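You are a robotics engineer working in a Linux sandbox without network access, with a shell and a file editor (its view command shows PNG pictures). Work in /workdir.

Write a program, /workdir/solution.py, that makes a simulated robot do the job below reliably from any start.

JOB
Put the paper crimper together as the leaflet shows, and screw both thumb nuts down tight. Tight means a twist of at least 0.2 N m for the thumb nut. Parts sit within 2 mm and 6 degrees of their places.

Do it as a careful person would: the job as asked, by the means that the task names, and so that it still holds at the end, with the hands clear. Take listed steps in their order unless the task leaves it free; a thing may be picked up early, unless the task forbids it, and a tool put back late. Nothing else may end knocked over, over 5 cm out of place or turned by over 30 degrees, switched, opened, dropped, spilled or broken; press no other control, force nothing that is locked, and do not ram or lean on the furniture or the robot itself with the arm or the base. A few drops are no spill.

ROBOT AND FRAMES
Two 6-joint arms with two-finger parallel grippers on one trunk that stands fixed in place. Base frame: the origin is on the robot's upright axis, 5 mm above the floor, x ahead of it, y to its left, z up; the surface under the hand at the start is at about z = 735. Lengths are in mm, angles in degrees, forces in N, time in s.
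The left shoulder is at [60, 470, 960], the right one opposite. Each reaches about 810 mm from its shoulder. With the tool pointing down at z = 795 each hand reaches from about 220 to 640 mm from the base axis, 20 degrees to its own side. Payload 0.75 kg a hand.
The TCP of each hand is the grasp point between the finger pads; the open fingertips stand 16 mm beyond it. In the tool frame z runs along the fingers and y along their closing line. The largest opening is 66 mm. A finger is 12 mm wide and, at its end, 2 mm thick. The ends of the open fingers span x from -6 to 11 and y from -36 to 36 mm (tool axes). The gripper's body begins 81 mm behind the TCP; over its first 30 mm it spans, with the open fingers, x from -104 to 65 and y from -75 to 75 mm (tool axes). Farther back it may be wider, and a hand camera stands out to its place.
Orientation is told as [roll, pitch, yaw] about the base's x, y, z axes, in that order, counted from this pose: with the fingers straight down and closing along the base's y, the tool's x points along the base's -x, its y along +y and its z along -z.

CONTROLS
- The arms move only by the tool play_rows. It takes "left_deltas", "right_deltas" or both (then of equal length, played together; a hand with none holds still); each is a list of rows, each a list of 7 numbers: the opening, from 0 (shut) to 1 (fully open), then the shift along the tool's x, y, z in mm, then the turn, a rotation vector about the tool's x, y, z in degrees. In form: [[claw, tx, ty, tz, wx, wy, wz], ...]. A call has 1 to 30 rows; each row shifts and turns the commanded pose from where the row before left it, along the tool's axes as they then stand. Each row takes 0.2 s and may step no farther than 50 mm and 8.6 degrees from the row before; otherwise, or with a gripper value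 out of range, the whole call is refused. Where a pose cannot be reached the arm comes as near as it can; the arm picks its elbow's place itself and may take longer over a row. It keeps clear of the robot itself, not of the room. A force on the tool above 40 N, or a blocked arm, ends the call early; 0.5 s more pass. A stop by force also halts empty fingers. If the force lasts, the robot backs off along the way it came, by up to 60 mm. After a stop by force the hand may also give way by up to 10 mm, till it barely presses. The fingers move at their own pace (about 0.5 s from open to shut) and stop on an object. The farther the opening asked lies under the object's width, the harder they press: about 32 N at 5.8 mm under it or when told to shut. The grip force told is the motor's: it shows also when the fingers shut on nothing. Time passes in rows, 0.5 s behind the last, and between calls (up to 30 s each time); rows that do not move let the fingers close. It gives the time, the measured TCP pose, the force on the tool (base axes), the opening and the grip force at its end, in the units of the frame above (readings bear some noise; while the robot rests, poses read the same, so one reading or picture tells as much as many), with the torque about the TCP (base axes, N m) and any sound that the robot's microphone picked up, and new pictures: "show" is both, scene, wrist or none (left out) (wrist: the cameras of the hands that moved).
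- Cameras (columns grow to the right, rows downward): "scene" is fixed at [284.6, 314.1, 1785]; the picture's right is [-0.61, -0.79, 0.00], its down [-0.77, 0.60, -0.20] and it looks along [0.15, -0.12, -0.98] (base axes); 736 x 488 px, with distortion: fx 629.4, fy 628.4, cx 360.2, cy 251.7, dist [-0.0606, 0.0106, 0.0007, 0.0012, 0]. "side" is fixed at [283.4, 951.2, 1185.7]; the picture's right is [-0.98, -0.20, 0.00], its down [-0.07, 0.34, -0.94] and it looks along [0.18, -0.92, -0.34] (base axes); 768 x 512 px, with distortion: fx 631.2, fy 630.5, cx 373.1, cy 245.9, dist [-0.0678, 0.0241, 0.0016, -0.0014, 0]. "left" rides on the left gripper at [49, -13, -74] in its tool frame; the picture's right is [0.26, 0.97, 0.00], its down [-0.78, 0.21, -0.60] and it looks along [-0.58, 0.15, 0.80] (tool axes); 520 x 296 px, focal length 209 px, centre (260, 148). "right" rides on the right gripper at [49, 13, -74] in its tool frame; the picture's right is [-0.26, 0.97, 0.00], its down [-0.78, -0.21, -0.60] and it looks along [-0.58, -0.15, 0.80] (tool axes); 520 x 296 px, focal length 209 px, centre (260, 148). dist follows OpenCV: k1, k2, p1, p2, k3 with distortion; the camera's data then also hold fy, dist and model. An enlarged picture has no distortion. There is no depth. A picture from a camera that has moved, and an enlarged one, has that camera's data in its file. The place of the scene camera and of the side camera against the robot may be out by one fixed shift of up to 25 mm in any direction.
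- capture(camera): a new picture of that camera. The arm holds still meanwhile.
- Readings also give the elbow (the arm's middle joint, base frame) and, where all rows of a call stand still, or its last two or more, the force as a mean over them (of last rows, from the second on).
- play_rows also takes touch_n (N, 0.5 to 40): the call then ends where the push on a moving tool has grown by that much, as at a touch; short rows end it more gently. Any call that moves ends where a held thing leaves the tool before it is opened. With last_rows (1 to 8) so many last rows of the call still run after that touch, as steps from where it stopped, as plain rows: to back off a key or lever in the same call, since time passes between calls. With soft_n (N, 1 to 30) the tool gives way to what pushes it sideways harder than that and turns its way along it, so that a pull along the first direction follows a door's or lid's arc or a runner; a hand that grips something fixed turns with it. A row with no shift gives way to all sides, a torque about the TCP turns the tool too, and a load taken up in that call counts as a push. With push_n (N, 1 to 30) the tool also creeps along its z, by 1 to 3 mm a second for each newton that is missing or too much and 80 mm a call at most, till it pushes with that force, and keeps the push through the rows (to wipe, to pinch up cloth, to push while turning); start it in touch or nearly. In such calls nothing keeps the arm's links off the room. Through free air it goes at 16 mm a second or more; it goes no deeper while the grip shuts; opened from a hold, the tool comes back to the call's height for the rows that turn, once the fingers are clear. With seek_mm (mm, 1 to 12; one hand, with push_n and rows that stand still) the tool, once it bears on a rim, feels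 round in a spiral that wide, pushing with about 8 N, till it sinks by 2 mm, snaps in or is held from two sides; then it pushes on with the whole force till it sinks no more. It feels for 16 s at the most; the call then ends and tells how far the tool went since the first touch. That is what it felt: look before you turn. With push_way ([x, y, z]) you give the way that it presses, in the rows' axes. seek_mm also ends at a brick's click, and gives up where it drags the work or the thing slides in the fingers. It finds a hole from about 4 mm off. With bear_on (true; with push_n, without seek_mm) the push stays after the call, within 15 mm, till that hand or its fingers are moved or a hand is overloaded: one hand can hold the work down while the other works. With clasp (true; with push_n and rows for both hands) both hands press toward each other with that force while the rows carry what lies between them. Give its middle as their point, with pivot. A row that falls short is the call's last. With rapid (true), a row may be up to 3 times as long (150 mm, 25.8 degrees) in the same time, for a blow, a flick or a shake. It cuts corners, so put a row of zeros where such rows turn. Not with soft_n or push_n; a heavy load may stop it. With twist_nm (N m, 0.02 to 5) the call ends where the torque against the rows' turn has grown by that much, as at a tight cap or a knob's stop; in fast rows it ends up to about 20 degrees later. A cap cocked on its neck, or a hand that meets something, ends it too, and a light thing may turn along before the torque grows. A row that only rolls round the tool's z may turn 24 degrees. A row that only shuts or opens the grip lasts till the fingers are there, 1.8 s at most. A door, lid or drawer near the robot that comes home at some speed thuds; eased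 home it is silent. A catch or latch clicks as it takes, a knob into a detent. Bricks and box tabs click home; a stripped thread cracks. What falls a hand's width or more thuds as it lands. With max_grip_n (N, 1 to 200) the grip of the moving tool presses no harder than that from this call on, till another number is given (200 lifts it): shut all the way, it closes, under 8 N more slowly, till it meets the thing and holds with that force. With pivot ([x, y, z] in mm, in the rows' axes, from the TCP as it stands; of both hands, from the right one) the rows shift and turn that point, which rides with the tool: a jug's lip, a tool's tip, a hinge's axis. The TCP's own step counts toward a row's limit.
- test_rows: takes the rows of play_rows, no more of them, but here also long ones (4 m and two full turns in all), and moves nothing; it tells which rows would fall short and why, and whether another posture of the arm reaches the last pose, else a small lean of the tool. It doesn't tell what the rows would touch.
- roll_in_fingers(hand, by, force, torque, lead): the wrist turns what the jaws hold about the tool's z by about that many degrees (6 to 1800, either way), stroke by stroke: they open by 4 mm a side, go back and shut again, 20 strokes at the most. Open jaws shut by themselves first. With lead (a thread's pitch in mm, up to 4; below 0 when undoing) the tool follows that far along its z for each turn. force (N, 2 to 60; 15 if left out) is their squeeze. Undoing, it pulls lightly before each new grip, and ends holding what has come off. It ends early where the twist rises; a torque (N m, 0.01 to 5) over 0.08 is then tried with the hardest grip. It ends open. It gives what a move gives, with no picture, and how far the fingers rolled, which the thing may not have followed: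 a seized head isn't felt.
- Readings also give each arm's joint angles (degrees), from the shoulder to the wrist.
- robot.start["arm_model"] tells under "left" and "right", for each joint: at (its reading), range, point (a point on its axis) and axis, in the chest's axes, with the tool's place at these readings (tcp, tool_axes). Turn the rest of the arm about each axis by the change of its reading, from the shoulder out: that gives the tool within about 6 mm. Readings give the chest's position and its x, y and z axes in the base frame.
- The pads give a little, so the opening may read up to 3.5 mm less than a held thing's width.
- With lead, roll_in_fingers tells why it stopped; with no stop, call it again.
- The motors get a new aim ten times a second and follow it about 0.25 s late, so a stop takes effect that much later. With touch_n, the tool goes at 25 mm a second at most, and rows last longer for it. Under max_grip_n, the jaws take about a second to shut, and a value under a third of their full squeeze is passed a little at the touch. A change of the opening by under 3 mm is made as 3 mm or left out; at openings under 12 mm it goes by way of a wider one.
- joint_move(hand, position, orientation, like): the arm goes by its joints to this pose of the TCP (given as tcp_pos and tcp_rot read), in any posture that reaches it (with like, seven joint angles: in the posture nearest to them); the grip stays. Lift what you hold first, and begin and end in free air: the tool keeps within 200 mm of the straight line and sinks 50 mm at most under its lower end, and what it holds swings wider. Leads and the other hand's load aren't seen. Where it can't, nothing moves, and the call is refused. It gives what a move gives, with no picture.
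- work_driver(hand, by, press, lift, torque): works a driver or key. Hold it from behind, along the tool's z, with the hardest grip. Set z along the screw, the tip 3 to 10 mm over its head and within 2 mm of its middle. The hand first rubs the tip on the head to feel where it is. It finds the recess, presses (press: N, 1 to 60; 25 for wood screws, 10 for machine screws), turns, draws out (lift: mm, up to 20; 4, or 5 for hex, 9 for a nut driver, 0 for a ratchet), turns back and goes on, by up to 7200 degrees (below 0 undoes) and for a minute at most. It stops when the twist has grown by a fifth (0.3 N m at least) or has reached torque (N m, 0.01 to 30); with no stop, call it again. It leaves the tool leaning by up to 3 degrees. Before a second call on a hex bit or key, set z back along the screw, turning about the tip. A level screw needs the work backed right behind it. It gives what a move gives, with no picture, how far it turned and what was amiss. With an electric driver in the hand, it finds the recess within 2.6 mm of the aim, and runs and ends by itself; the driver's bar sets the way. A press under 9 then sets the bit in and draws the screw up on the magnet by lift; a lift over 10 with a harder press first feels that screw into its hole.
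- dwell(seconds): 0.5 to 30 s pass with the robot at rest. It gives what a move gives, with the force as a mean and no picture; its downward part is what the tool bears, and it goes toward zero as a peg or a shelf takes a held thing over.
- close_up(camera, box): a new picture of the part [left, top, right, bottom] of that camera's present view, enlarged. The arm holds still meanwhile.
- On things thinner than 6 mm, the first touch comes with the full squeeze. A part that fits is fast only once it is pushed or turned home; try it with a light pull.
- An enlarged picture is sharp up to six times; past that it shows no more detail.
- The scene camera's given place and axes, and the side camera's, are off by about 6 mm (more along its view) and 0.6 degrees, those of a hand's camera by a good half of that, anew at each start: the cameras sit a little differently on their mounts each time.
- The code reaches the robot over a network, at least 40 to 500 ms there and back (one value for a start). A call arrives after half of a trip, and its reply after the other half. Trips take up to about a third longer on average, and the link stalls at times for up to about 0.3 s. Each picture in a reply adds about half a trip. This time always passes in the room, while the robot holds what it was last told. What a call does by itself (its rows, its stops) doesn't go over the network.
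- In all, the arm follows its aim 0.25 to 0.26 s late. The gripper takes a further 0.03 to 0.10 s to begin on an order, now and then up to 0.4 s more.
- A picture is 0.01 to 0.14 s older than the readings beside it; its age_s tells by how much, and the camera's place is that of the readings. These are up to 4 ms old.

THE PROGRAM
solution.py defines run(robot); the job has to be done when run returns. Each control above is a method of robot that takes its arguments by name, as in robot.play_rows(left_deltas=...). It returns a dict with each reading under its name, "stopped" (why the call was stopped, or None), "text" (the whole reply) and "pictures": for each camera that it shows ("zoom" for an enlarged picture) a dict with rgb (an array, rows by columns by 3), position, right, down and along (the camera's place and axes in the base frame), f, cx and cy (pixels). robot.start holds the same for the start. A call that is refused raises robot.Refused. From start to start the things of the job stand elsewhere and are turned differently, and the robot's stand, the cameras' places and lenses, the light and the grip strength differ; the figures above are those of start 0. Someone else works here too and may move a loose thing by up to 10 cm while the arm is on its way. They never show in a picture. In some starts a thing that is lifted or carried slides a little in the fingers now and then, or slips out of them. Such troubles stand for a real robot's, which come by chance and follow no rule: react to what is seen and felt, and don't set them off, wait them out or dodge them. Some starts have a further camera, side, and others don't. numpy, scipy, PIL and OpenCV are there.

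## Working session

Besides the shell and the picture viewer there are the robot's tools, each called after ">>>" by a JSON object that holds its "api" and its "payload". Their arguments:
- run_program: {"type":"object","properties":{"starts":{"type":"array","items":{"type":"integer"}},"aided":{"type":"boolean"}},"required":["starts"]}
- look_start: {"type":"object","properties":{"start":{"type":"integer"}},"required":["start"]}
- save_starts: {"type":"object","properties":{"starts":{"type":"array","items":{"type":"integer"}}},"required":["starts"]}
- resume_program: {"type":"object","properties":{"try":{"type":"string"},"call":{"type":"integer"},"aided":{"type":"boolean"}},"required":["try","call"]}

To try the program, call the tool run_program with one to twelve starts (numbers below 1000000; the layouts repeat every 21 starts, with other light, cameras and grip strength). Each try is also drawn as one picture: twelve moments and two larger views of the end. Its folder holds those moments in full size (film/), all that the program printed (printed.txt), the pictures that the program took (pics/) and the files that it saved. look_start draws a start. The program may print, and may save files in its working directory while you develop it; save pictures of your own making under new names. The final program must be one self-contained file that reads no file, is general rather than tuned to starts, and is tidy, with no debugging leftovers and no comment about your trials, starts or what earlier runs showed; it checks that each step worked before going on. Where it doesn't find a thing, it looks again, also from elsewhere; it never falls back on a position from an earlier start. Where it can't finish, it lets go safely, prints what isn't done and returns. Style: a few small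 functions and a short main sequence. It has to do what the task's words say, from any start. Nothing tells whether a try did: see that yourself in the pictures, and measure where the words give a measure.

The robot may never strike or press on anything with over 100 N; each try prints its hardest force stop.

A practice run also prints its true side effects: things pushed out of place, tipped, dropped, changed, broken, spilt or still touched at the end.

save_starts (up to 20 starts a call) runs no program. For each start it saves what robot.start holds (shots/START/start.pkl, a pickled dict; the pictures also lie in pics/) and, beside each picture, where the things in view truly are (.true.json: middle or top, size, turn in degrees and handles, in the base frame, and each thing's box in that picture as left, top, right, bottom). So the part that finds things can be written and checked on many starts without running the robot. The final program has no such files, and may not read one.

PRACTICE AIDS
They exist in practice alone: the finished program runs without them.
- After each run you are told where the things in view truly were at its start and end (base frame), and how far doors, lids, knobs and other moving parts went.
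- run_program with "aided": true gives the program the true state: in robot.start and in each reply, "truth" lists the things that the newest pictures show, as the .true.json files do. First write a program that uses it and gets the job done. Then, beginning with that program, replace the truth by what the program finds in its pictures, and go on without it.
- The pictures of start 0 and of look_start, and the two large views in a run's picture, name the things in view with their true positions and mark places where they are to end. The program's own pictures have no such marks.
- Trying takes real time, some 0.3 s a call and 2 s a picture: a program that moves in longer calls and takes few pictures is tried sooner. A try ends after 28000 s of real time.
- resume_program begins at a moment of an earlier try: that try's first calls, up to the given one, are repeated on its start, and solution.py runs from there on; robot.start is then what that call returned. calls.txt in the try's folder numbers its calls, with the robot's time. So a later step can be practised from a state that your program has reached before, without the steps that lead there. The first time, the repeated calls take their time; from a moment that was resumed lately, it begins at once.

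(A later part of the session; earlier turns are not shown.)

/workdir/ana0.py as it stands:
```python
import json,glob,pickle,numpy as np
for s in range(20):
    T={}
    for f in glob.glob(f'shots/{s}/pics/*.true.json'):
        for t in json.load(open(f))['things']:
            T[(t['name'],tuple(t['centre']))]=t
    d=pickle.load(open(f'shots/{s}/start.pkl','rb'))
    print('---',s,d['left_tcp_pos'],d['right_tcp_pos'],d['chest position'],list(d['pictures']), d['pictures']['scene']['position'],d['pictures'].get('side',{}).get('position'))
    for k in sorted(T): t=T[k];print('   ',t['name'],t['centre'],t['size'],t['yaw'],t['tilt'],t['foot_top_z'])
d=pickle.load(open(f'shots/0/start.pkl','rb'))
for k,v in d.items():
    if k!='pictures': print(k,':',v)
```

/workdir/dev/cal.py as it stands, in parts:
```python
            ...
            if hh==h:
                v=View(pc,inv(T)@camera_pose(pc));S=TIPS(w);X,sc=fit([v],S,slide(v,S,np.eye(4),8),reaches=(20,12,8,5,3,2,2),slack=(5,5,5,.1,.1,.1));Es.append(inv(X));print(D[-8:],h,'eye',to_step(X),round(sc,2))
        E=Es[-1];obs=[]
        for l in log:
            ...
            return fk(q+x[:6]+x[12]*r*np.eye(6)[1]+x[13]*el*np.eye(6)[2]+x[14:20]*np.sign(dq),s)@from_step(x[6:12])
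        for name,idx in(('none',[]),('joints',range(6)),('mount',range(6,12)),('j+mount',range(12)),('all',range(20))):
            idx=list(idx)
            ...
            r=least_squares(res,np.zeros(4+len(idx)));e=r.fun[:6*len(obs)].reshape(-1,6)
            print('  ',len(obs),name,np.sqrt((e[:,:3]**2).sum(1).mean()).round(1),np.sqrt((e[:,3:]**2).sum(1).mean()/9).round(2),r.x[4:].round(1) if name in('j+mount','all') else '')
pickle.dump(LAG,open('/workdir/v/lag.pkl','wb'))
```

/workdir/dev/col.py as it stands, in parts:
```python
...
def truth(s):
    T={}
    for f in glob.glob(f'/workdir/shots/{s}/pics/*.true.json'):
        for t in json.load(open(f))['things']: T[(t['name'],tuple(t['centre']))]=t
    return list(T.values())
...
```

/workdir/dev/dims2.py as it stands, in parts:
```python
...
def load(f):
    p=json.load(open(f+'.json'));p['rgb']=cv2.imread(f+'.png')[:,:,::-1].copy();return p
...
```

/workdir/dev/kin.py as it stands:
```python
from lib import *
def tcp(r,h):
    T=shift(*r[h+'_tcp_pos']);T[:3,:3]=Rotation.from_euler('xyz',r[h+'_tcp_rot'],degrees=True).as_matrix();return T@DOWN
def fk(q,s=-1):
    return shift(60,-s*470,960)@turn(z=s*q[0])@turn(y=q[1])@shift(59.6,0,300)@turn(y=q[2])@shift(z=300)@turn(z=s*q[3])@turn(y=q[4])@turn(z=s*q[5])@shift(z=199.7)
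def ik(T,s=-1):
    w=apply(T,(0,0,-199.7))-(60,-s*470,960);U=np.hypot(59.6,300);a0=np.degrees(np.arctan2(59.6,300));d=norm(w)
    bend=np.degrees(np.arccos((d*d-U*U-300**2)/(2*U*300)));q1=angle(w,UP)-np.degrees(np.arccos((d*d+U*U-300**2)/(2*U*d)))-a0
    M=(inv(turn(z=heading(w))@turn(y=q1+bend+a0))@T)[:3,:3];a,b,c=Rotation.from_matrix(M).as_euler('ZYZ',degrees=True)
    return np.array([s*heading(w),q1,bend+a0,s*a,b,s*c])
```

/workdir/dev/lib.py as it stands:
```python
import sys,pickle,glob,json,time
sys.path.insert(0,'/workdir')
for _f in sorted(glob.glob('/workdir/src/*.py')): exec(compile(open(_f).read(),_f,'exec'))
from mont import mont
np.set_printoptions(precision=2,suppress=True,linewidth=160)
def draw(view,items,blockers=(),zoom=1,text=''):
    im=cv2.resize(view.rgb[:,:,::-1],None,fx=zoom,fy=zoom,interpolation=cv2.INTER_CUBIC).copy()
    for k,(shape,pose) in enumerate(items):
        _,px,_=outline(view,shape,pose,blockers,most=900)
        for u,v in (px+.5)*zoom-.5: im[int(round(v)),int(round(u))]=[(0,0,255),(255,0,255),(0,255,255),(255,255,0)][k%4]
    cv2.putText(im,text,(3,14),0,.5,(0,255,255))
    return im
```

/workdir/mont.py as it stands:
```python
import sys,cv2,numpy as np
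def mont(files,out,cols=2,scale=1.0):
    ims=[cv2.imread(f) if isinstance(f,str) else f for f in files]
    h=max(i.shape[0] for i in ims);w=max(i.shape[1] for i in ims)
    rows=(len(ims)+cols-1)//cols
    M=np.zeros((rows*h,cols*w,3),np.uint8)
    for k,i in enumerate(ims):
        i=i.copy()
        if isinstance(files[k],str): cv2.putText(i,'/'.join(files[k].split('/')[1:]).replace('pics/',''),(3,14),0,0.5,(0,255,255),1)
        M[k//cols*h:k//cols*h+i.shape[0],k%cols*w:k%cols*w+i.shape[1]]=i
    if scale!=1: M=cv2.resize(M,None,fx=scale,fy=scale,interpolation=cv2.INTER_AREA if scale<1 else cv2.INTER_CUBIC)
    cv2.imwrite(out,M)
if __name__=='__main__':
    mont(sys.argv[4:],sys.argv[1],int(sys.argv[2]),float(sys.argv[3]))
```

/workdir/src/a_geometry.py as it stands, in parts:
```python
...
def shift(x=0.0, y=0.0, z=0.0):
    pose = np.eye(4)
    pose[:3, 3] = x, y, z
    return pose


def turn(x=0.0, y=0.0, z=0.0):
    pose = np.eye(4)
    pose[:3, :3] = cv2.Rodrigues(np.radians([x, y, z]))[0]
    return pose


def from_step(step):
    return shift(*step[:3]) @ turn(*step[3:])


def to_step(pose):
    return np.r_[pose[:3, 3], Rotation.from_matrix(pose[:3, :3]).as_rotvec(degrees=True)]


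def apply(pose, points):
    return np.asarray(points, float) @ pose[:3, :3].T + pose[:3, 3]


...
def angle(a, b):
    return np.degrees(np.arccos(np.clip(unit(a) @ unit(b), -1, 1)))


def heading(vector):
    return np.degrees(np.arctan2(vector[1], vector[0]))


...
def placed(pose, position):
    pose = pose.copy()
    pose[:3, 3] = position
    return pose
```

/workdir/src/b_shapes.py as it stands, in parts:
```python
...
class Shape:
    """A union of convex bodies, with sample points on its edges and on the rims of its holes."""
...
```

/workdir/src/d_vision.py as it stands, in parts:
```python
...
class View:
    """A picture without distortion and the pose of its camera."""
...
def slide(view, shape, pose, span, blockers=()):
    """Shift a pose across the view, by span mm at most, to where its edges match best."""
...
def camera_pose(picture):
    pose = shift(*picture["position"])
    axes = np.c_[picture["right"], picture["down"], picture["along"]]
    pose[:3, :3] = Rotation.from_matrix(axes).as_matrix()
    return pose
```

View /workdir/start0/pics/000_scene.png

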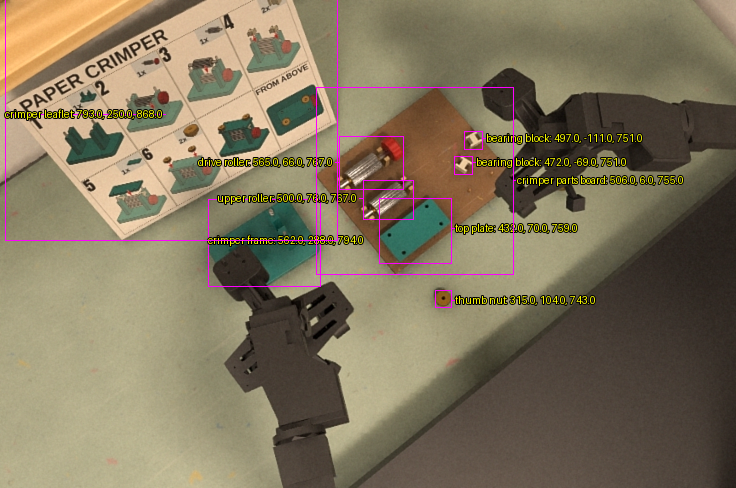

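View /workdir/start0/pics/000_side.png

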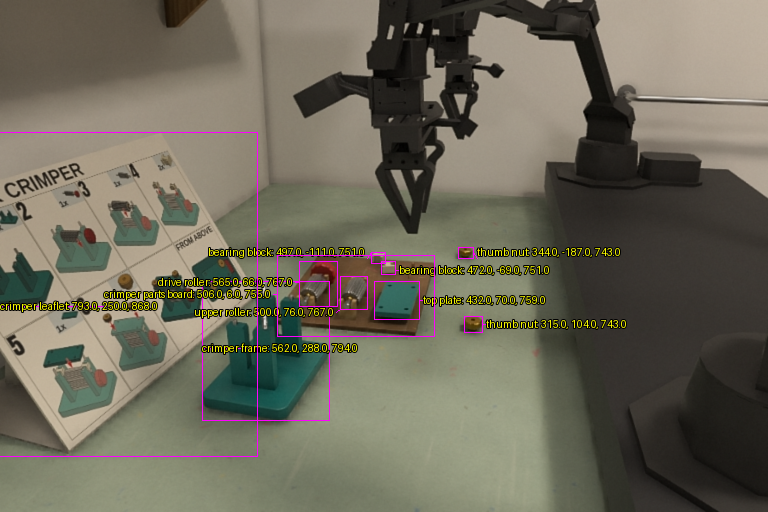

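```bash
cd /workdir && python ana0.py | cut -c1-260 | head -60; cat shots/0/pics/*scene.true.json | python -c "import sys,json; d=json.load(sys.stdin); print({k:v for k,v in d.items() if k!='things'}); [print(t) for t in d['things']]"; ls runs runs/009_start3; python -c "
import pickle;d=pickle.load(open('shots/0/start.pkl','rb'));print(d.keys());print(d['arm_model']);print({k:v for k,v in d['pictures']['scene'].items() if k!='rgb'})"
```

```text
--- 0 [376.5, 326.3, 987.0] [353.2, -29.3, 1012.4] [0.0, 0.0, 960.1] ['scene', 'right', 'left', 'side'] [ 284.6  314.1 1785. ] [ 283.4  951.2 1185.7]
    bearing block [472.0, -69.0, 751.0] [20.0, 22.0, 16.0] -72.0 0 [743.0, 759.0]
    bearing block [497.0, -111.0, 751.0] [20.0, 22.0, 16.0] -7.0 0 [743.0, 759.0]
    crimper frame [562.0, 288.0, 794.0] [160.0, 110.0, 118.0] -94.0 0 [735.0, 853.0]
    crimper leaflet [793.0, 250.0, 868.0] [420.0, 193.0, 265.0] -97.0 0 [735.0, 1000.0]
    crimper parts board [506.0, 6.0, 755.0] [270.0, 220.0, 39.0] -90.0 0 [735.0, 774.0]
    drive roller [565.0, 66.0, 767.0] [42.0, 42.0, 121.0] 87.0 90 [746.0, 788.0]
    thumb nut [315.0, 104.0, 743.0] [26.0, 26.0, 16.0] -107.0 0 [735.0, 751.0]
    thumb nut [344.0, -187.0, 743.0] [26.0, 26.0, 16.0] -148.0 0 [735.0, 751.0]
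    top plate [432.0, 70.0, 759.0] [110.0, 54.0, 8.0] -90.0 0 [755.0, 763.0]
    upper roller [500.0, 76.0, 767.0] [29.0, 29.0, 100.0] -84.0 90 [752.0, 782.0]
--- 1 [349.8, 55.6, 1017.0] [407.1, -278.0, 997.0] [0.1, -0.1, 960.0] ['scene', 'right', 'left', 'side'] [ 335.1   81.4 1663.5] [ 255.4  625.  1129.1]
    bearing block [363.0, -290.0, 754.0] [20.0, 22.0, 16.0] -177.0 180 [746.0, 762.0]
    bearing block [491.0, -258.0, 762.0] [20.0, 22.0, 16.0] 39.0 0 [754.0, 770.0]
    crimper frame [566.0, 90.0, 805.0] [160.0, 110.0, 118.0] -77.0 0 [746.0, 864.0]
    crimper parts board [508.0, -212.0, 765.0] [270.0, 220.0, 39.0] -91.0 0 [746.0, 785.0]
    drive roller [569.0, -154.0, 778.0] [42.0, 42.0, 121.0] 86.0 90 [757.0, 799.0]
    thumb nut [341.0, -163.0, 754.0] [26.0, 26.0, 16.0] 40.0 0 [746.0, 762.0]
    thumb nut [499.0, -324.0, 762.0] [26.0, 26.0, 16.0] 5.0 0 [754.0, 770.0]
    top plate [436.0, -146.0, 770.0] [110.0, 54.0, 8.0] -91.0 0 [766.0, 774.0]
    upper roller [504.0, -142.0, 778.0] [29.0, 29.0, 100.0] -93.0 90 [763.0, 792.0]
--- 2 [400.6, 341.3, 1052.9] [284.4, -56.0, 1043.5] [0.1, -0.1, 960.1] ['scene', 'right', 'left', 'side'] [  67.5 -143.2 2002.4] [ 225.7  842.1 1175.8]
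    bearing block [467.0, 159.0, 741.0] [20.0, 22.0, 16.0] -16.0 25 [729.0, 753.0]
    bearing block [471.0, -113.0, 748.0] [20.0, 22.0, 16.0] 106.0 0 [740.0, 756.0]
    crimper frame [543.0, 294.0, 791.0] [160.0, 110.0, 118.0] -116.0 0 [732.0, 850.0]
    crimper parts board [526.0, 15.0, 751.0] [270.0, 220.0, 39.0] -86.0 0 [732.0, 771.0]
    drive roller [583.0, 78.0, 764.0] [42.0, 42.0, 121.0] 90.0 90 [743.0, 785.0]
    thumb nut [303.0, -14.0, 740.0] [26.0, 26.0, 16.0] 113.0 0 [732.0, 748.0]
    thumb nut [480.0, -185.0, 740.0] [26.0, 26.0, 16.0] -153.0 0 [732.0, 748.0]
    top plate [450.0, 75.0, 756.0] [110.0, 54.0, 8.0] -86.0 0 [752.0, 760.0]
    upper roller [517.0, 85.0, 764.0] [29.0, 29.0, 100.0] -88.0 90 [749.0, 779.0]
--- 3 [301.4, 187.3, 1091.5] [286.3, -43.9, 1057.4] [0.1, 0.1, 959.8] ['scene', 'right', 'left', 'side'] [ 258.4  402.5 1732.1] [-155.3 -456.4 1176.4]
    bearing block [561.0, -156.0, 752.0] [20.0, 22.0, 16.0] -40.0 0 [743.0, 760.0]
    bearing block [591.0, 119.0, 760.0] [20.0, 22.0, 16.0] -178.0 0 [751.0, 768.0]
    crimper frame [489.0, 314.0, 802.0] [160.0, 110.0, 118.0] -77.0 0 [743.0, 861.0]
    crimper parts board [496.0, 47.0, 763.0] [270.0, 220.0, 39.0] -79.0 0 [743.0, 782.0]
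    drive roller [544.0, 117.0, 775.0] [42.0, 42.0, 121.0] 102.0 90 [754.0, 796.0]
    thumb nut [439.0, -158.0, 751.0] [26.0, 26.0, 16.0] 33.0 0 [743.0, 759.0]
    thumb nut [567.0, 22.0, 759.0] [26.0, 26.0, 16.0] -113.0 0 [751.0, 767.0]
    top plate [412.0, 97.0, 767.0] [110.0, 54.0, 8.0] -79.0 0 [763.0, 771.0]
    upper roller [478.0, 115.0, 775.0] [29.0, 29.0, 100.0] -86.0 90 [761.0, 790.0]
--- 4 [277.9, 82.9, 1078.7] [388.9, -152.1, 981.2] [0.0, -0.0, 960.0] ['scene', 'right', 'left', 'side'] [ 210.3 -228.9 1738.6] [ 106.5  773.3 1102.7]
    bearing block [255.0, -48.0, 741.0] [20.0, 22.0, 16.0] 8.0 0 [733.0, 749.0]
    bearing block [506.0, -255.0, 741.0] [20.0, 22.0, 16.0] 68.0 0 [733.0, 749.0]
    crimper frame [490.0, 194.0, 792.0] [160.0, 110.0, 118.0] -89.0 0 [733.0, 851.0]
    crimper parts board [542.0, -60.0, 752.0] [270.0, 220.0, 39.0] -83.0 0 [733.0, 772.0]
    drive roller [594.0, 7.0, 765.0] [42.0, 42.0, 121.0] 95.0 90 [744.0, 786.0]
    thumb nut [377.0, -184.0, 741.0] [26.0, 26.0, 16.0] 113.0 0 [733.0, 749.0]
    thumb nut [451.0, -309.0, 741.0] [26.0, 26.0, 16.0] -140.0 0 [733.0, 749.0]
    top plate [461.0, -4.0, 757.0] [110.0, 54.0, 8.0] -83.0 0 [753.0, 761.0]
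    upper roller [528.0, 9.0, 765.0] [29.0, 29.0, 100.0] -78.0 90 [750.0, 779.0]
--- 5 [368.6, 198.3, 1016.1] [339.8, -98.2, 984.0] [-0.1, -0.1, 959.9] ['scene', 'right', 'left', 'side'] [ 227.4  260.  1779.5] [  54.9  842.2 1188.8]
    bearing block [302.0, -220.0, 744.0] [20.0, 22.0, 16.0] -154.0 0 [736.0, 752.0]
    bearing block [509.0, -235.0, 744.0] [20.0, 22.0, 16.0] 153.0 0 [736.0, 752.0]
    crimper frame [455.0, 252.0, 795.0] [160.0, 110.0, 118.0] -67.0 0 [736.0, 854.0]
    crimper leaflet [770.0, 225.0, 869.0] [420.0, 193.0, 265.0] -90.0 0 [736.0, 1001.0]
    crimper parts board [512.0, -25.0, 755.0] [270.0, 220.0, 39.0] -81.0 0 [736.0, 775.0]
    drive roller [562.0, 43.0, 768.0] [42.0, 42.0, 121.0] 97.0 90 [747.0, 789.0]
    thumb nut [502.0, -95.0, 752.0] [26.0, 26.0, 16.0] -179.0 0 [744.0, 760.0]
    thumb nut [565.0, -117.0, 752.0] [26.0, 26.0, 16.0] 110.0 0 [744.0, 760.0]
{'time_s': 0.0}
{'name': 'crimper frame', 'centre': [562.0, 288.0, 794.0], 'size': [160.0, 110.0, 118.0], 'yaw': -94.0, 'tilt': 0, 'foot_top_z': [735.0, 853.0], 'box': [208, 199, 320, 286]}
{'name': 'drive roller', 'centre': [565.0, 66.0, 767.0], 'size': [42.0, 42.0, 121.0], 'yaw': 87.0, 'tilt': 90, 'foot_top_z': [746.0, 788.0], 'box': [339, 136, 403, 189]}
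{'name': 'upper roller', 'centre': [500.0, 76.0, 767.0], 'size': [29.0, 29.0, 100.0], 'yaw': -84.0, 'tilt': 90, 'foot_top_z': [752.0, 782.0], 'box': [363, 180, 413, 219]}
{'name': 'bearing block', 'centre': [497.0, -111.0, 751.0], 'size': [20.0, 22.0, 16.0], 'yaw': -7.0, 'tilt': 0, 'foot_top_z': [743.0, 759.0], 'box': [464, 131, 482, 149]}
{'name': 'bearing block', 'centre': [472.0, -69.0, 751.0], 'size': [20.0, 22.0, 16.0], 'yaw': -72.0, 'tilt': 0, 'foot_top_z': [743.0, 759.0], 'box': [454, 156, 472, 174]}
{'name': 'top plate', 'centre': [432.0, 70.0, 759.0], 'size': [110.0, 54.0, 8.0], 'yaw': -90.0, 'tilt': 0, 'foot_top_z': [755.0, 763.0], 'box': [379, 198, 451, 263]}
{'name': 'thumb nut', 'centre': [315.0, 104.0, 743.0], 'size': [26.0, 26.0, 16.0], 'yaw': -107.0, 'tilt': 0, 'foot_top_z': [735.0, 751.0], 'box': [435, 290, 451, 307]}
{'name': 'thumb nut', 'centre': [344.0, -187.0, 743.0], 'size': [26.0, 26.0, 16.0], 'yaw': -148.0, 'tilt': 0, 'foot_top_z': [735.0, 751.0]}
{'name': 'crimper parts board', 'centre': [506.0, 6.0, 755.0], 'size': [270.0, 220.0, 39.0], 'yaw': -90.0, 'tilt': 0, 'foot_top_z': [735.0, 774.0], 'box': [316, 87, 513, 274]}
{'name': 'crimper leaflet', 'centre': [793.0, 250.0, 868.0], 'size': [420.0, 193.0, 265.0], 'yaw': -97.0, 'tilt': 0, 'foot_top_z': [735.0, 1000.0], 'box': [5, -6, 337, 240]}
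runs:
002_start0
003_start0
004_start0
005_start0
006_start0
007_start0
008_start0
008_start11
008_start3
009_start11
009_start26
009_start29
009_start3

runs/009_start3:
calls.txt
film
film.png
log.pkl
pics
printed.txt
solution.py
dict_keys(['stopped', 'text', 'time', 'left_tcp_pos', 'left_tcp_rot', 'left_contact_force', 'left_wrist_torque', 'left_width', 'left_grasp_force', 'left_joint angles', 'left_elbow', 'right_tcp_pos', 'right_tcp_rot', 'right_contact_force', 'right_wrist_torque', 'right_width', 'right_grasp_force', 'right_joint angles', 'right_elbow', 'chest position', 'chest axes', 'pictures', 'arm_model'])
{'left': {'at': [24.38, -0.1, 0.0, 104.3, 0.06, 76.49, 24.23], 'range': [[-175.0, 175.0], [-104.0, 70.0], [0.0, 0.0], [2.0, 178.0], [-175.0, 175.0], [-105.0, 126.0], [-175.0, 175.0]], 'point': [[60.0, 470.0, -48.1], [60.0, 470.0, 0.0], [60.0, 470.0, 0.0], [113.8, 445.6, 300.1], [290.3, 365.6, 251.0], [378.6, 325.6, 226.5], [377.4, 326.0, 121.8]], 'axis': [[0.0, 0.0, -1.0], [0.4128, 0.9108, 0.0], [0.0, 0.0, 0.0], [0.4128, 0.9108, 0.0], [-0.883, 0.4002, 0.2453], [0.4126, 0.9109, -0.0011], [0.0115, -0.004, 0.9999]], 'slides': [False, False, False, False, False, False, False], 'tcp': [376.4, 326.4, 26.8], 'tool_axes': [[-0.9999, 0.0017, 0.0107], [0.0017, 1.0, 0.004], [-0.0107, 0.004, -0.9999]]}, 'right': {'at': [56.39, 40.08, 0.0, 38.19, -0.02, 102.69, 56.21], 'range': [[-175.0, 175.0], [-104.0, 70.0], [0.0, 0.0], [2.0, 178.0], [-175.0, 175.0], [-105.0, 126.0], [-175.0, 175.0]], 'point': [[60.0, -470.0, -48.0], [60.0, -470.0, 0.0], [60.0, -470.0, 0.0], [192.1, -271.2, 191.2], [300.5, -108.1, 231.9], [354.7, -26.6, 252.2], [353.8, -28.0, 147.5]], 'axis': [[0.0, 0.0, 1.0], [-0.8328, 0.5535, 0.0], [0.0, 0.0, 0.0], [-0.8328, 0.5535, 0.0], [0.542, 0.8154, 0.2033], [-0.8328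, 0.5536, -0.0003], [-0.009, -0.0141, -0.9999]], 'slides': [False, False, False, False, False, False, False], 'tcp': [353.0, -29.4, 52.5], 'tool_axes': [[-1.0, -0.0022, 0.0082], [-0.0023, 0.9999, -0.014], [-0.0082, -0.0141, -0.9999]]}}
{'position': array([ 284.6,  314.1, 1785. ]), 'right': array([-0.6145, -0.789 ,  0.    ]), 'down': array([-0.7738,  0.6026, -0.1952]), 'along': array([ 0.154 , -0.1199, -0.9808]), 'f': 629.4, 'cx': 360.2, 'cy': 251.7, 'fy': 628.4, 'dist': array([-0.0606,  0.0106,  0.0007,  0.0012,  0.    ]), 'model': 'radial', 'age_s': 0.103}
```

```bash
cd /workdir && cat > dev/lay.py <<'E'
from col import *
for s in range(20):
    T=truth(s);o=f'{s:2d} '
    for n,k in(('crimper frame','F'),('crimper parts board','Bd'),('drive roller','D'),('upper roller','U'),('top plate','P'),('bearing block','b'),('thumb nut','n'),('crimper leaflet','L')):
        for t in T:
            if t['name']==n: o+=f"{k}({t['centre'][0]:.0f},{t['centre'][1]:.0f}"+(f",{t['yaw']:.0f}" if k in('F','Bd','L') else '')+(f" t{t['tilt']}" if k in'bn' and t['tilt'] else '')+') '
    print(o)
E
cd dev && python lay.py; cd ..; cat runs/009_start3/calls.txt | head -5
```

```text
 0 F(562,288,-94) Bd(506,6,-90) D(565,66) U(500,76) P(432,70) b(497,-111) b(472,-69) n(315,104) n(344,-187) L(793,250,-97) 
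 1 F(566,90,-77) Bd(508,-212,-91) D(569,-154) U(504,-142) P(436,-146) b(363,-290 t180) b(491,-258) n(499,-324) n(341,-163) 
 2 F(543,294,-116) Bd(526,15,-86) D(583,78) U(517,85) P(450,75) b(471,-113) b(467,159 t25) n(480,-185) n(303,-14) 
 3 F(489,314,-77) Bd(496,47,-79) D(544,117) U(478,115) P(412,97) b(591,119) b(561,-156) n(439,-158) n(567,22) 
 4 F(490,194,-89) Bd(542,-60,-83) D(594,7) U(528,9) P(461,-4) b(255,-48) b(506,-255) n(377,-184) n(451,-309) 
 5 F(455,252,-67) Bd(512,-25,-81) D(562,43) U(496,43) P(430,28) b(509,-235) b(302,-220) n(565,-117) n(502,-95) L(770,225,-90) 
 6 F(471,233,-98) Bd(503,-13,-89) D(563,47) U(497,57) P(429,51) b(337,-28) b(415,-163 t24) n(620,-218) n(622,-85 t56) 
 7 F(530,258,-77) Bd(514,-40,-87) D(571,22) U(505,29) P(437,21) b(442,-253) b(289,52) n(598,131) n(590,-221) 
 8 F(556,181,-57) Bd(557,-121,-86) D(612,-57) U(547,-51) P(479,-61) b(394,-17) b(690,-183 t90) n(569,-176) n(265,-90) 
 9 F(534,260,-94) Bd(542,14,-83) D(594,80) U(528,82) P(461,69) b(638,-46) b(436,-107 t41) n(548,-167) n(384,105) 
10 F(547,261,-100) Bd(546,16,-88) D(605,78) U(539,86) P(471,79) b(592,-104) b(295,90) n(499,-194) n(452,-175) L(780,245,-86) 
11 F(495,152,-100) Bd(497,-95,-86) D(553,-32) U(487,-25) P(420,-35) b(331,-281) b(579,-155) n(474,-160) n(555,-211) 
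12 F(564,242,-87) Bd(537,-27,-83) D(589,40) U(523,42) P(456,28) b(605,-47) b(425,-123 t21) n(345,-219) n(477,-256) 
13 F(522,234,-90) Bd(570,-75,-94) D(634,-20) U(570,-5) P(502,-4) b(485,104) b(394,-78) n(548,-197) n(637,214) 
14 F(546,178,-75) Bd(549,-124,-80) D(598,-55) U(532,-55) P(466,-72) b(643,69) b(477,-226) n(418,208) n(643,-236) L(775,183,-79) 
15 F(532,183,-108) Bd(559,-103,-80) D(608,-34) U(542,-35) P(476,-51) b(391,11) b(311,9) n(677,-196) n(602,-215) 
16 F(530,115,-86) Bd(556,-128,-92) D(618,-70) U(553,-58) P(485,-60) b(637,-307) b(302,-144) n(282,45) n(453,-267 t57) 
17 F(520,250,-79) Bd(558,-23,-94) D(622,32) U(558,47) P(490,47) b(649,-179 t90) b(381,47) n(535,-248) n(477,-245) 
18 F(546,235,-77) Bd(553,-28,-79) D(600,43) U(535,40) P(469,22) b(445,-292) b(515,-135) n(401,-144) n(614,-227) 
19 F(489,323,-101) Bd(527,26,-87) D(584,88) U(519,96) P(451,88) b(642,164 t26) b(301,107) n(486,-12) n(283,56) 
1 2.3 s joint_move
2 4.0 s joint_move
3 5.1 s play_rows
4 6.2 s play_rows
5 6.4 s close_up
```

```bash
cd /workdir/dev && cat > eye.py <<'E'
from kin import *
TIPS=lambda w:Shape([FINGERS[s].bodies[0]+(0,s*w/2,0) for s in(-1,1)],.5)
ims=[]
for D in sorted(glob.glob('/workdir/runs/009*')):
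    log,lag,fing=pickle.load(open(D+'/log.pkl','rb'))
    for hh,T,w,pc in fing:
        rgb=pc['rgb'];g=rgb.mean(2);lo,hi=np.percentile(g,(3,70))
        sil=np.clip((g-lo)/(hi-lo),.25,.7);sil=np.dstack([sil*255]*3).astype(np.uint8)
        v=View({**pc,'rgb':sil},inv(T)@camera_pose(pc));S=TIPS(w);S.sharp[:]=False
        X,sc=fit([v],S,slide(v,S,np.eye(4),12),reaches=(30,20,12,8,5,3,2,2),slack=(6,6,6,.4,.4,.4));print(D[-8:],hh,w,apply(X,(0,0,8))-(0,0,8),to_step(X)[3:],round(sc,2))
        v.rgb=rgb;ims.append(draw(v,[(S,X)]))
mont(ims[:12],'/workdir/v/a.png',3)
E
python eye.py
```

```text
_start11 right 65.9 [ 7.84 -1.54 -2.43] [-0.15  0.01  0.11] 0.98
_start11 right 40.0 [ 7.77 -1.54 -2.39] [-0.15 -0.06  0.14] 0.96
_start11 left 65.9 [-2.96 -0.02 -0.99] [-0.17 -0.01  0.26] 0.97
_start11 left 40.0 [-3.19 -0.04 -0.92] [-0.11 -0.01  0.15] 0.98
_start26 right 66.0 [-4.17  2.44 -1.76] [-0.23 -0.02  0.28] 0.97
_start26 right 40.1 [-4.36  2.34 -1.45] [-0.26 -0.05  0.27] 0.95
_start26 left 66.0 [ 3.95 -0.95 -3.15] [-0.02  0.01  0.15] 0.9
_start26 left 40.1 [ 3.75 -0.87 -3.09] [-0.01 -0.06  0.12] 0.94
_start29 right 65.9 [ 2.6  -1.79 -2.49] [ 0.11  0.02 -0.3 ] 0.98
_start29 right 40.0 [ 2.54 -1.77 -2.35] [ 0.13  0.02 -0.21] 0.97
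_start29 left 65.9 [-4.13 -4.8   7.89] [0.08 0.01 0.06] 0.97
_start29 left 40.0 [-4.23 -4.76  8.11] [ 0.12  0.03 -0.01] 0.94
9_start3 right 66.0 [-1.84 -0.75  0.82] [ 0.07 -0.   -0.  ] 0.94
9_start3 right 40.0 [-1.42 -0.95  0.6 ] [-0.02  0.06  0.08] 0.97
9_start3 left 66.0 [ 5.5  -2.09 -5.  ] [ 0.12  0.01 -0.15] 0.93
9_start3 left 40.0 [ 5.44 -2.25 -5.04] [ 0.17  0.01 -0.19] 0.97
```

View /workdir/v/a.png

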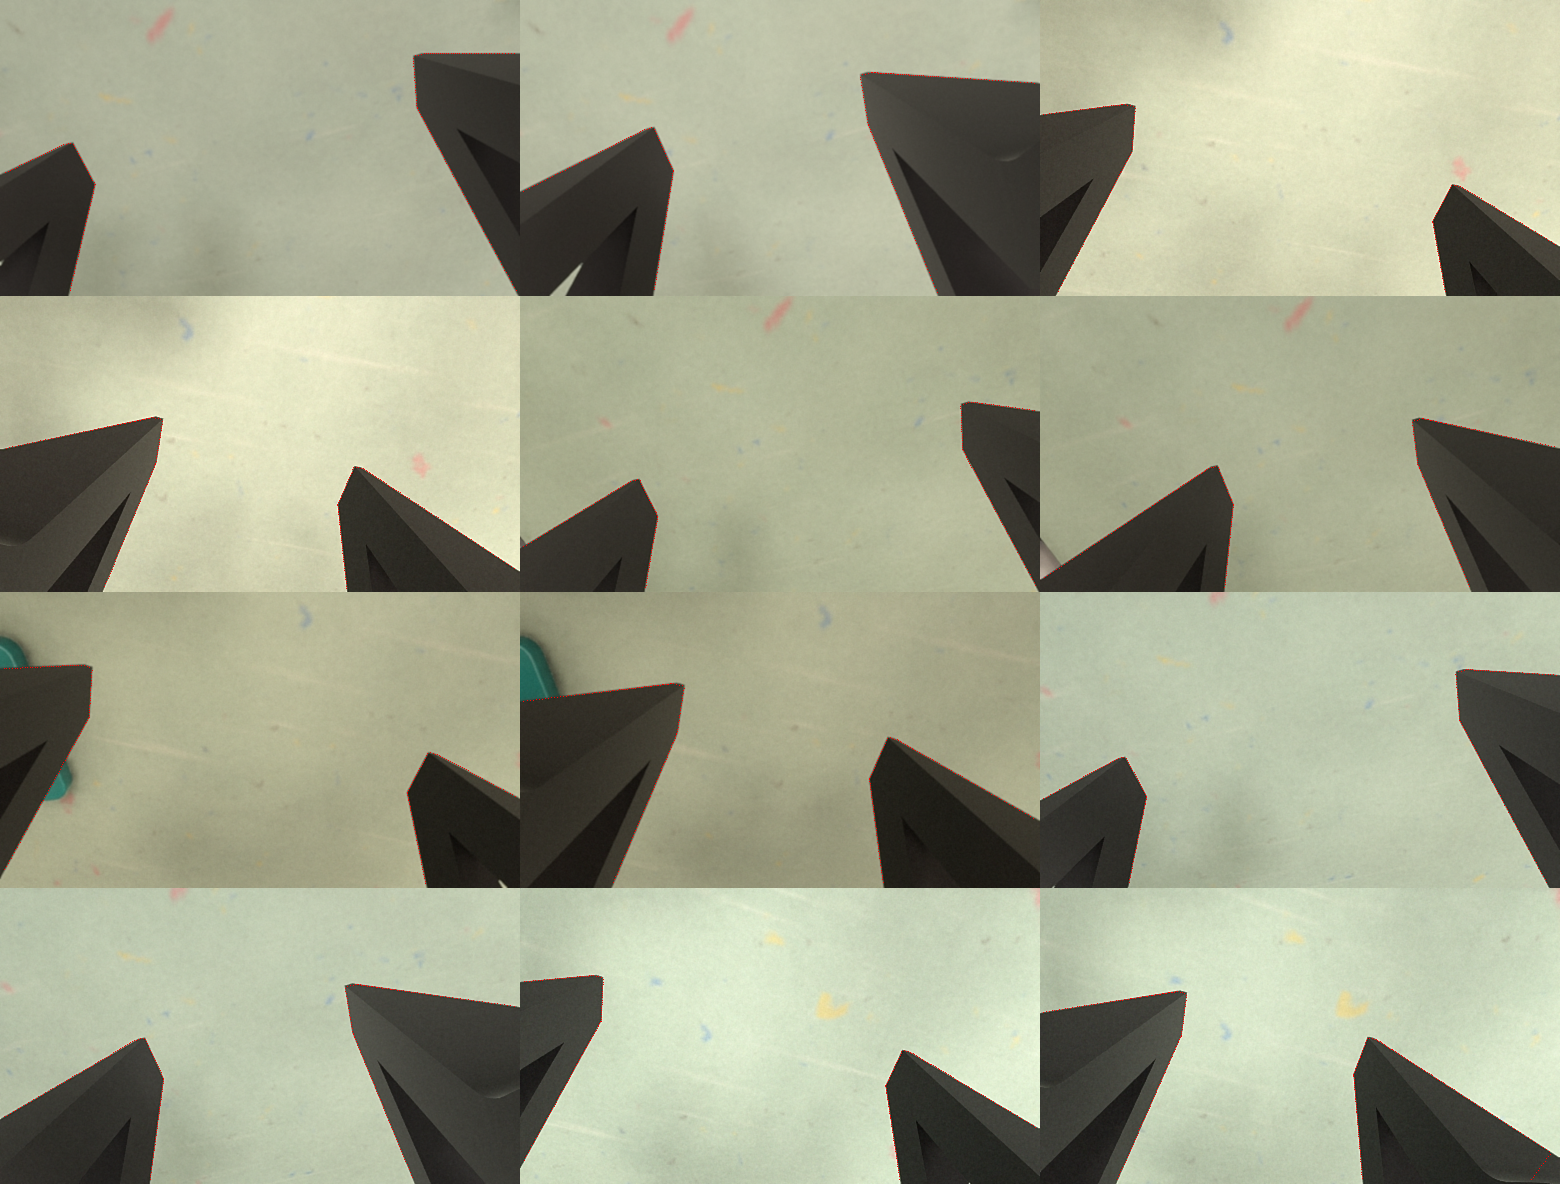

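```bash
cd /workdir/dev && python - <<'E'
import re
s=open('cal.py').read()
s=s.replace("v=View(pc,inv(T)@camera_pose(pc));S=TIPS(w);X,sc=fit([v],S,slide(v,S,np.eye(4),8),reaches=(20,12,8,5,3,2,2),slack=(5,5,5,.1,.1,.1));Es.append(inv(X));print(D[-8:],h,'eye',to_step(X),round(sc,2))",
"g=pc['rgb'].mean(2);lo,hi=np.percentile(g,(3,70));sil=np.dstack([np.clip((g-lo)/(hi-lo),.25,.7)*255]*3).astype(np.uint8);v=View({**pc,'rgb':sil},inv(T)@camera_pose(pc));S=TIPS(w);S.sharp[:]=False;X,sc=fit([v],S,slide(v,S,np.eye(4),12),reaches=(30,20,12,8,5,3,2,2),slack=(6,6,6,.4,.4,.4));Es.append(inv(X))")
s=s.replace("E=Es[-1]","E=Es[0]").replace("('mount',range(6,12)),","('j+rot',[0,1,2,3,4,5,9,10]),('j+bl',[0,1,2,3,4,5,14,15,16,17,18,19]),").replace("('j+mount','all')","('joints','j+bl','all')")
open('cal.py','w').write(s)
E
python cal.py
```

```text
   14 none 3.9 2.19 
   14 joints 1.5 0.2 [-1.  -0.1 -0.   2.2  1.3 -1.9]
   14 j+rot 1.4 0.18 
   14 j+bl 1.4 0.2 [-1.  -0.2  0.   2.2  1.3 -1.9 -0.  -0.   0.   0.  -0.  -0. ]
   14 j+mount 1.2 0.18 
   14 all 1.1 0.2 [-0.9  0.1  1.4  2.1  1.5 -0.9  1.2 -0.7 -0.8 -0.   0.2 -0.9  0.  -1.9  0.   0.   0.   0.  -0.  -0. ]
   14 none 3.4 1.8 
   14 joints 1.4 0.35 [-0.5  0.4 -0.8 -0.   2.  -0.2]
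   14 j+rot 1.3 0.23 
   14 j+bl 1.3 0.36 [-0.5  0.4 -0.8 -0.   2.  -0.2 -0.   0.  -0.   0.   0.1  0. ]
   14 j+mount 1.3 0.26 
   14 all 0.9 0.23 [-0.5  0.5  3.   0.1  2.  -0.2 -0.5  0.3  0.4  0.2  0.2  0.2  0.  -4.3  0.  -0.  -0.  -0.   0.   0. ]
   14 none 4.3 1.9 
   14 joints 2.3 0.43 [-0.9 -0.1  0.2  1.9  0.6 -0.8]
   14 j+rot 2.0 0.46 
   14 j+bl 2.1 0.46 [-0.9 -0.1  0.3  1.8  0.6 -0.7 -0.   0.   0.1  0.   0.   0. ]
   14 j+mount 2.0 0.46 
   14 all 1.6 0.49 [-0.7 -0.1  3.1  1.9  0.5 -0.2 -1.  -0.9 -1.2  0.3  0.1 -0.2  0.1 -3.1  0.   0.   0.1 -0.   0.1 -0. ]
   14 none 4.4 2.97 
   14 joints 1.9 0.34 [-0.8 -0.6  0.6  2.9 -1.  -0.5]
   14 j+rot 1.9 0.18 
   14 j+bl 1.8 0.35 [-0.9 -0.6  0.6  2.9 -0.9 -0.6 -0.1  0.   0.  -0.  -0.  -0. ]
   14 j+mount 1.7 0.22 
   14 all 1.6 0.23 [-0.8 -1.   0.1  2.7 -1.1 -0.2  0.3  0.  -1.2 -0.   0.3  0.2  0.5  0.8 -0.1  0.   0.  -0.   0.  -0. ]
   14 none 5.0 3.88 
   14 joints 2.7 0.52 [-0.5 -1.4  1.7  2.6 -2.4  0.7]
   14 j+rot 2.4 0.45 
   14 j+bl 2.5 0.53 [-0.5 -1.4  1.8  2.6 -2.4  0.7 -0.   0.1  0.1 -0.   0.1  0.1]
   14 j+mount 2.2 0.33 
   14 all 1.8 0.37 [-0.6 -0.5 -2.5  2.2 -2.2  0.6  2.9  3.7  1.3 -0.3 -0.1  0.6 -0.9  4.2 -0.   0.   0.  -0.1  0.1 -0. ]
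   14 none 4.2 2.79 
   14 joints 1.8 0.24 [-0.5  1.  -1.5  0.4  3.   0.5]
   14 j+rot 1.8 0.22 
   14 j+bl 1.7 0.24 [-0.5  1.  -1.6  0.4  3.   0.5 -0.  -0.  -0.1  0.   0.   0.1]
   14 j+mount 1.6 0.25 
   14 all 1.1 0.23 [-0.6  1.3  1.   0.6  3.1  0.2 -0.9  0.1  0.9 -0.1  0.1 -0.2 -0.3 -2.9 -0.   0.  -0.   0.  -0.1  0.1]
   14 none 2.9 1.24 
   14 joints 2.2 0.3 [ 0.1 -0.6  0.8  0.4 -0.6 -1.7]
   14 j+rot 2.2 0.26 
   14 j+bl 2.2 0.31 [ 0.1 -0.6  0.8  0.3 -0.6 -1.6 -0.  -0.   0.   0.  -0.  -0.1]
   14 j+mount 2.1 0.22 
   14 all 2.1 0.22 [ 0.1  0.6 -0.1  0.3 -0.2 -0.8  1.1 -0.6 -1.7 -0.1 -0.2 -0.8 -0.6  0.2 -0.  -0.   0.   0.  -0.  -0.1]
   14 none 7.1 3.99 
   14 joints 1.7 0.49 [ 1.9  0.   0.5 -3.7 -1.6  0.4]
   14 j+rot 1.5 0.34 
   14 j+bl 1.7 0.48 [ 1.9 -0.   0.6 -3.7 -1.6  0.4 -0.  -0.1 -0.   0.  -0.  -0. ]
   14 j+mount 1.4 0.31 
   14 all 1.2 0.3 [ 1.7 -0.4 -0.3 -3.5 -1.8  0.   0.8  0.8 -0.9  0.1 -0.5 -0.   0.3  1.2 -0.  -0.  -0.   0.  -0.   0. ]
```

```bash
cd /workdir
cat > src/e_arm.py <<'E'
# ---------------------------------------------------------------- the arms

UPPER_ARM, FOREARM, HAND = np.array([59.6, 0.0, 300.0]), 300.0, 199.7
JOINT_RANGE = np.array([(-170, 170), (-60, 68), (30, 165), (-120, 120), (15, 122), (-168, 168)])


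class Trouble(Exception):
    """A step did not work."""


class Arm:
    """One arm. Poses are true ones: the measured errors of its joints are taken out of its readings."""

    def __init__(self, robot, name):
        model = robot.start["arm_model"][name]
        self.robot, self.name, self.side = robot, name, model["axis"][0][2]
        self.shoulder = np.add(robot.start["chest position"], model["point"][1])
        self.errors = np.zeros(8)
        self.claw = 1.0
        self.note(robot.start)
        self.eye = inv(self.read_pose) @ camera_pose(robot.start["pictures"][name])
        self.command, self.sense, self.trim = self.joints, np.ones(6), np.zeros(6)

    def note(self, reply):
        self.read_pose = shift(*reply[self.name + "_tcp_pos"])
        self.read_pose[:3, :3] = Rotation.from_euler("xyz", reply[self.name + "_tcp_rot"], degrees=True).as_matrix()
        self.read_pose = self.read_pose @ DOWN
        self.joints = self.solve(self.read_pose)
        self.opening = reply[self.name + "_width"]
        self.force = np.array(reply[self.name + "_contact_force"])
        return reply

    def chain(self, q):
        return (shift(*self.shoulder) @ turn(z=q[0]) @ turn(y=q[1]) @ shift(*UPPER_ARM) @ turn(y=q[2])
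                @ shift(z=FOREARM) @ turn(z=q[3]) @ turn(y=q[4]) @ turn(z=q[5]) @ shift(z=HAND))

    def solve(self, pose):
        wrist = apply(pose, (0, 0, -HAND)) - self.shoulder
        upper, reach, crook = norm(UPPER_ARM), norm(wrist), angle(UPPER_ARM, UP)
        bend, lift = np.degrees(np.arccos(np.clip(
            [(reach ** 2 - upper ** 2 - FOREARM ** 2) / (2 * upper * FOREARM),
             (reach ** 2 + upper ** 2 - FOREARM ** 2) / (2 * upper * reach)], -1, 1)))
        q = [heading(wrist), angle(wrist, UP) - lift - crook, bend + crook]
        rest = (turn(z=q[0]) @ turn(y=q[1] + q[2]))[:3, :3].T @ pose[:3, :3]
        return np.array(q + [heading(rest[:, 2]), angle(rest[:, 2], UP), heading(rest[2] * (-1, 1, 0))])

    def pose_at(self, q):
        return self.chain(q + self.errors[:6]) @ turn(*self.errors[6:])

    def joints_for(self, pose):
        return self.solve(pose @ turn(*-self.errors[6:])) - self.errors[:6]

    @property
    def tool(self):
        return self.pose_at(self.joints)

    def reaches(self, pose, spare=0.0):
        q = self.joints_for(pose)
        return (q > JOINT_RANGE[:, 0] + spare).all() and (q < JOINT_RANGE[:, 1] - spare).all()

    def lag(self, q, sense):
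        """How far friction and weight leave the joints from their command, by the way they last turned."""
        out = norm((apply(self.chain(q), (0, 0, -HAND)) - self.shoulder)[:2])
        return np.where(sense > 0, [-0.12, 0.0025 * out - 1.0, 0.0, -0.25, -0.25, -0.25],
                        [0.2, 0.0052 * out + 0.1, 0.9, 0.25, 0.25, 0.25])

    def lose_command(self):
        """After a call that moved the command by itself, guess where it now lies."""
        self.command, self.trim = self.joints - self.lag(self.joints, self.sense), np.zeros(6)

    def play(self, commands, **options):
        """Step the command through joint angles."""
        for first in range(0, len(commands), 30):
            poses = [self.chain(q) for q in [self.command] + commands[first:first + 30]]
            rows = [[self.claw, *to_step(inv(a) @ b).tolist()] for a, b in zip(poses, poses[1:])]
            reply = self.note(self.robot.play_rows(**{self.name + "_deltas": rows}, **options))
            self.command = commands[first + len(rows) - 1]
            if reply["stopped"] or "out of reach" in reply["text"]:
                self.lose_command()
                raise Trouble(f"the {self.name} arm stopped: {reply['stopped'] or 'out of reach'}")

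    def follow(self, path):
        """Move through joint angles, leading each joint by its lag, and learn from where they end."""
        commands, last, moved = [self.command], self.joints, np.zeros(6, bool)
        for q in path:
            moving = abs(q - last) > (0.012, 0.02, 0.04, 0.04, 0.04, 0.1)
            self.sense = np.where(moving, np.sign(q - last), self.sense)
            commands.append(np.where(moving, q - self.lag(q, self.sense) - self.trim, commands[-1]))
            last, moved = np.where(moving, q, last), moved | moving
        self.play(commands[1:] + commands[-1:])
        self.trim = self.trim + GAIN * moved * (self.joints - last)

    def line(self, goal, pace=12.0):
        """Move straight to a pose, by pace mm a row."""
        start = self.tool
        step = to_step(inv(start) @ goal)
        count = int(max(norm(step[:3]) / pace, norm(step[3:]) / 4)) + 1
        self.follow([self.joints_for(start @ from_step(step * (k + 1) / count)) for k in range(count)])

    def nudge(self, goal):
        """A small move in which the sticky shoulder does not turn back: the wrist leans a little instead."""
        q = self.joints_for(goal)
        if -0.5 < q[1] - self.joints[1] < 0 < self.sense[1]:
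            def miss(others):
                return to_step(inv(goal) @ self.pose_at(np.insert(others, 1, self.joints[1]))) * (1, 1, 0.5, 0.6, 0.6, 1)
            q = np.insert(least_squares(miss, np.delete(q, 1)).x, 1, self.joints[1])
        count = int(abs(q - self.joints).max() / 0.7) + 1
        self.follow(np.linspace(self.joints, q, count + 1)[1:])

    def settle(self, goal, within=0.4):
        for _ in range(6):
            self.nudge(goal)
            if norm(to_step(inv(goal) @ self.tool) * (1, 1, 0.5, 0.2, 0.2, 0.3)) < within:
                return

    def jump(self, goal):
        """Go through free air by the joints; this also sets the command afresh."""
        q = self.joints_for(goal)
        pose = self.chain(q) @ DOWN
        like = np.insert(q * (self.side, 1, 1, self.side, 1, self.side), 2, 0)
        self.sense = np.where(q > self.joints, 1, -1)
        self.note(self.robot.joint_move(
            hand=self.name, position=pose[:3, 3].tolist(), like=like.tolist(),
            orientation=Rotation.from_matrix(pose[:3, :3]).as_euler("xyz", degrees=True).tolist()))
        self.command, self.trim = q, np.zeros(6)

    def grip(self, opening, **options):
        self.claw = float(np.clip(opening / FULL_OPENING, 0, 1))
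        self.play([self.command] * 4, **options)
GAIN=0.7
E
cat > solution.py <<'E'
import sys; sys.path.insert(0,'/workdir/dev')
from lib import *
import lib
def run(robot):
    L,R=Arm(robot,'left'),Arm(robot,'right');R.jump(shift(300,-540,960)@DOWN)
    rng=np.random.default_rng(int(robot.start['left_tcp_pos'][0]));log=[]
    for k in range(8):
        lib.GAIN=[.5,.9][k%2]
        g=shift(rng.uniform(450,560),rng.uniform(220,330),900)@turn(z=rng.choice([0,-90])+rng.uniform(-20,20))@DOWN
        if not L.reaches(shift(z=25)@g): g=shift(x=-50)@g
        L.jump(shift(z=30)@g);L.line(shift(z=5)@g)
        e=[to_step(L.tool@inv(placed(g,(0,0,0))))-np.r_[g[:3,3]+(0,0,5),0,0,0]]
        for j,h in enumerate([2,0,0,0,0,0,0,0,-2,-4,-6,-8]):
            q0,c0=L.joints,L.command;L.nudge(shift(z=h)@g);e.append(to_step(L.tool@inv(placed(g,(0,0,0))))-np.r_[g[:3,3]+(0,0,h),0,0,0]);log.append((k,j,q0,c0,L.joints,L.command,L.sense.copy(),L.trim.copy(),e[-1]))
        e=np.array(e);print(lib.GAIN,norm(e[:,:2],axis=1).round(1),'z',e[[0,1,2,8,9,10,12],2].round(1),'r',norm(e[[8,12],3:],axis=1).round(1))
    pickle.dump(log,open('log.pkl','wb'))
E
```

```text
(no output)
```

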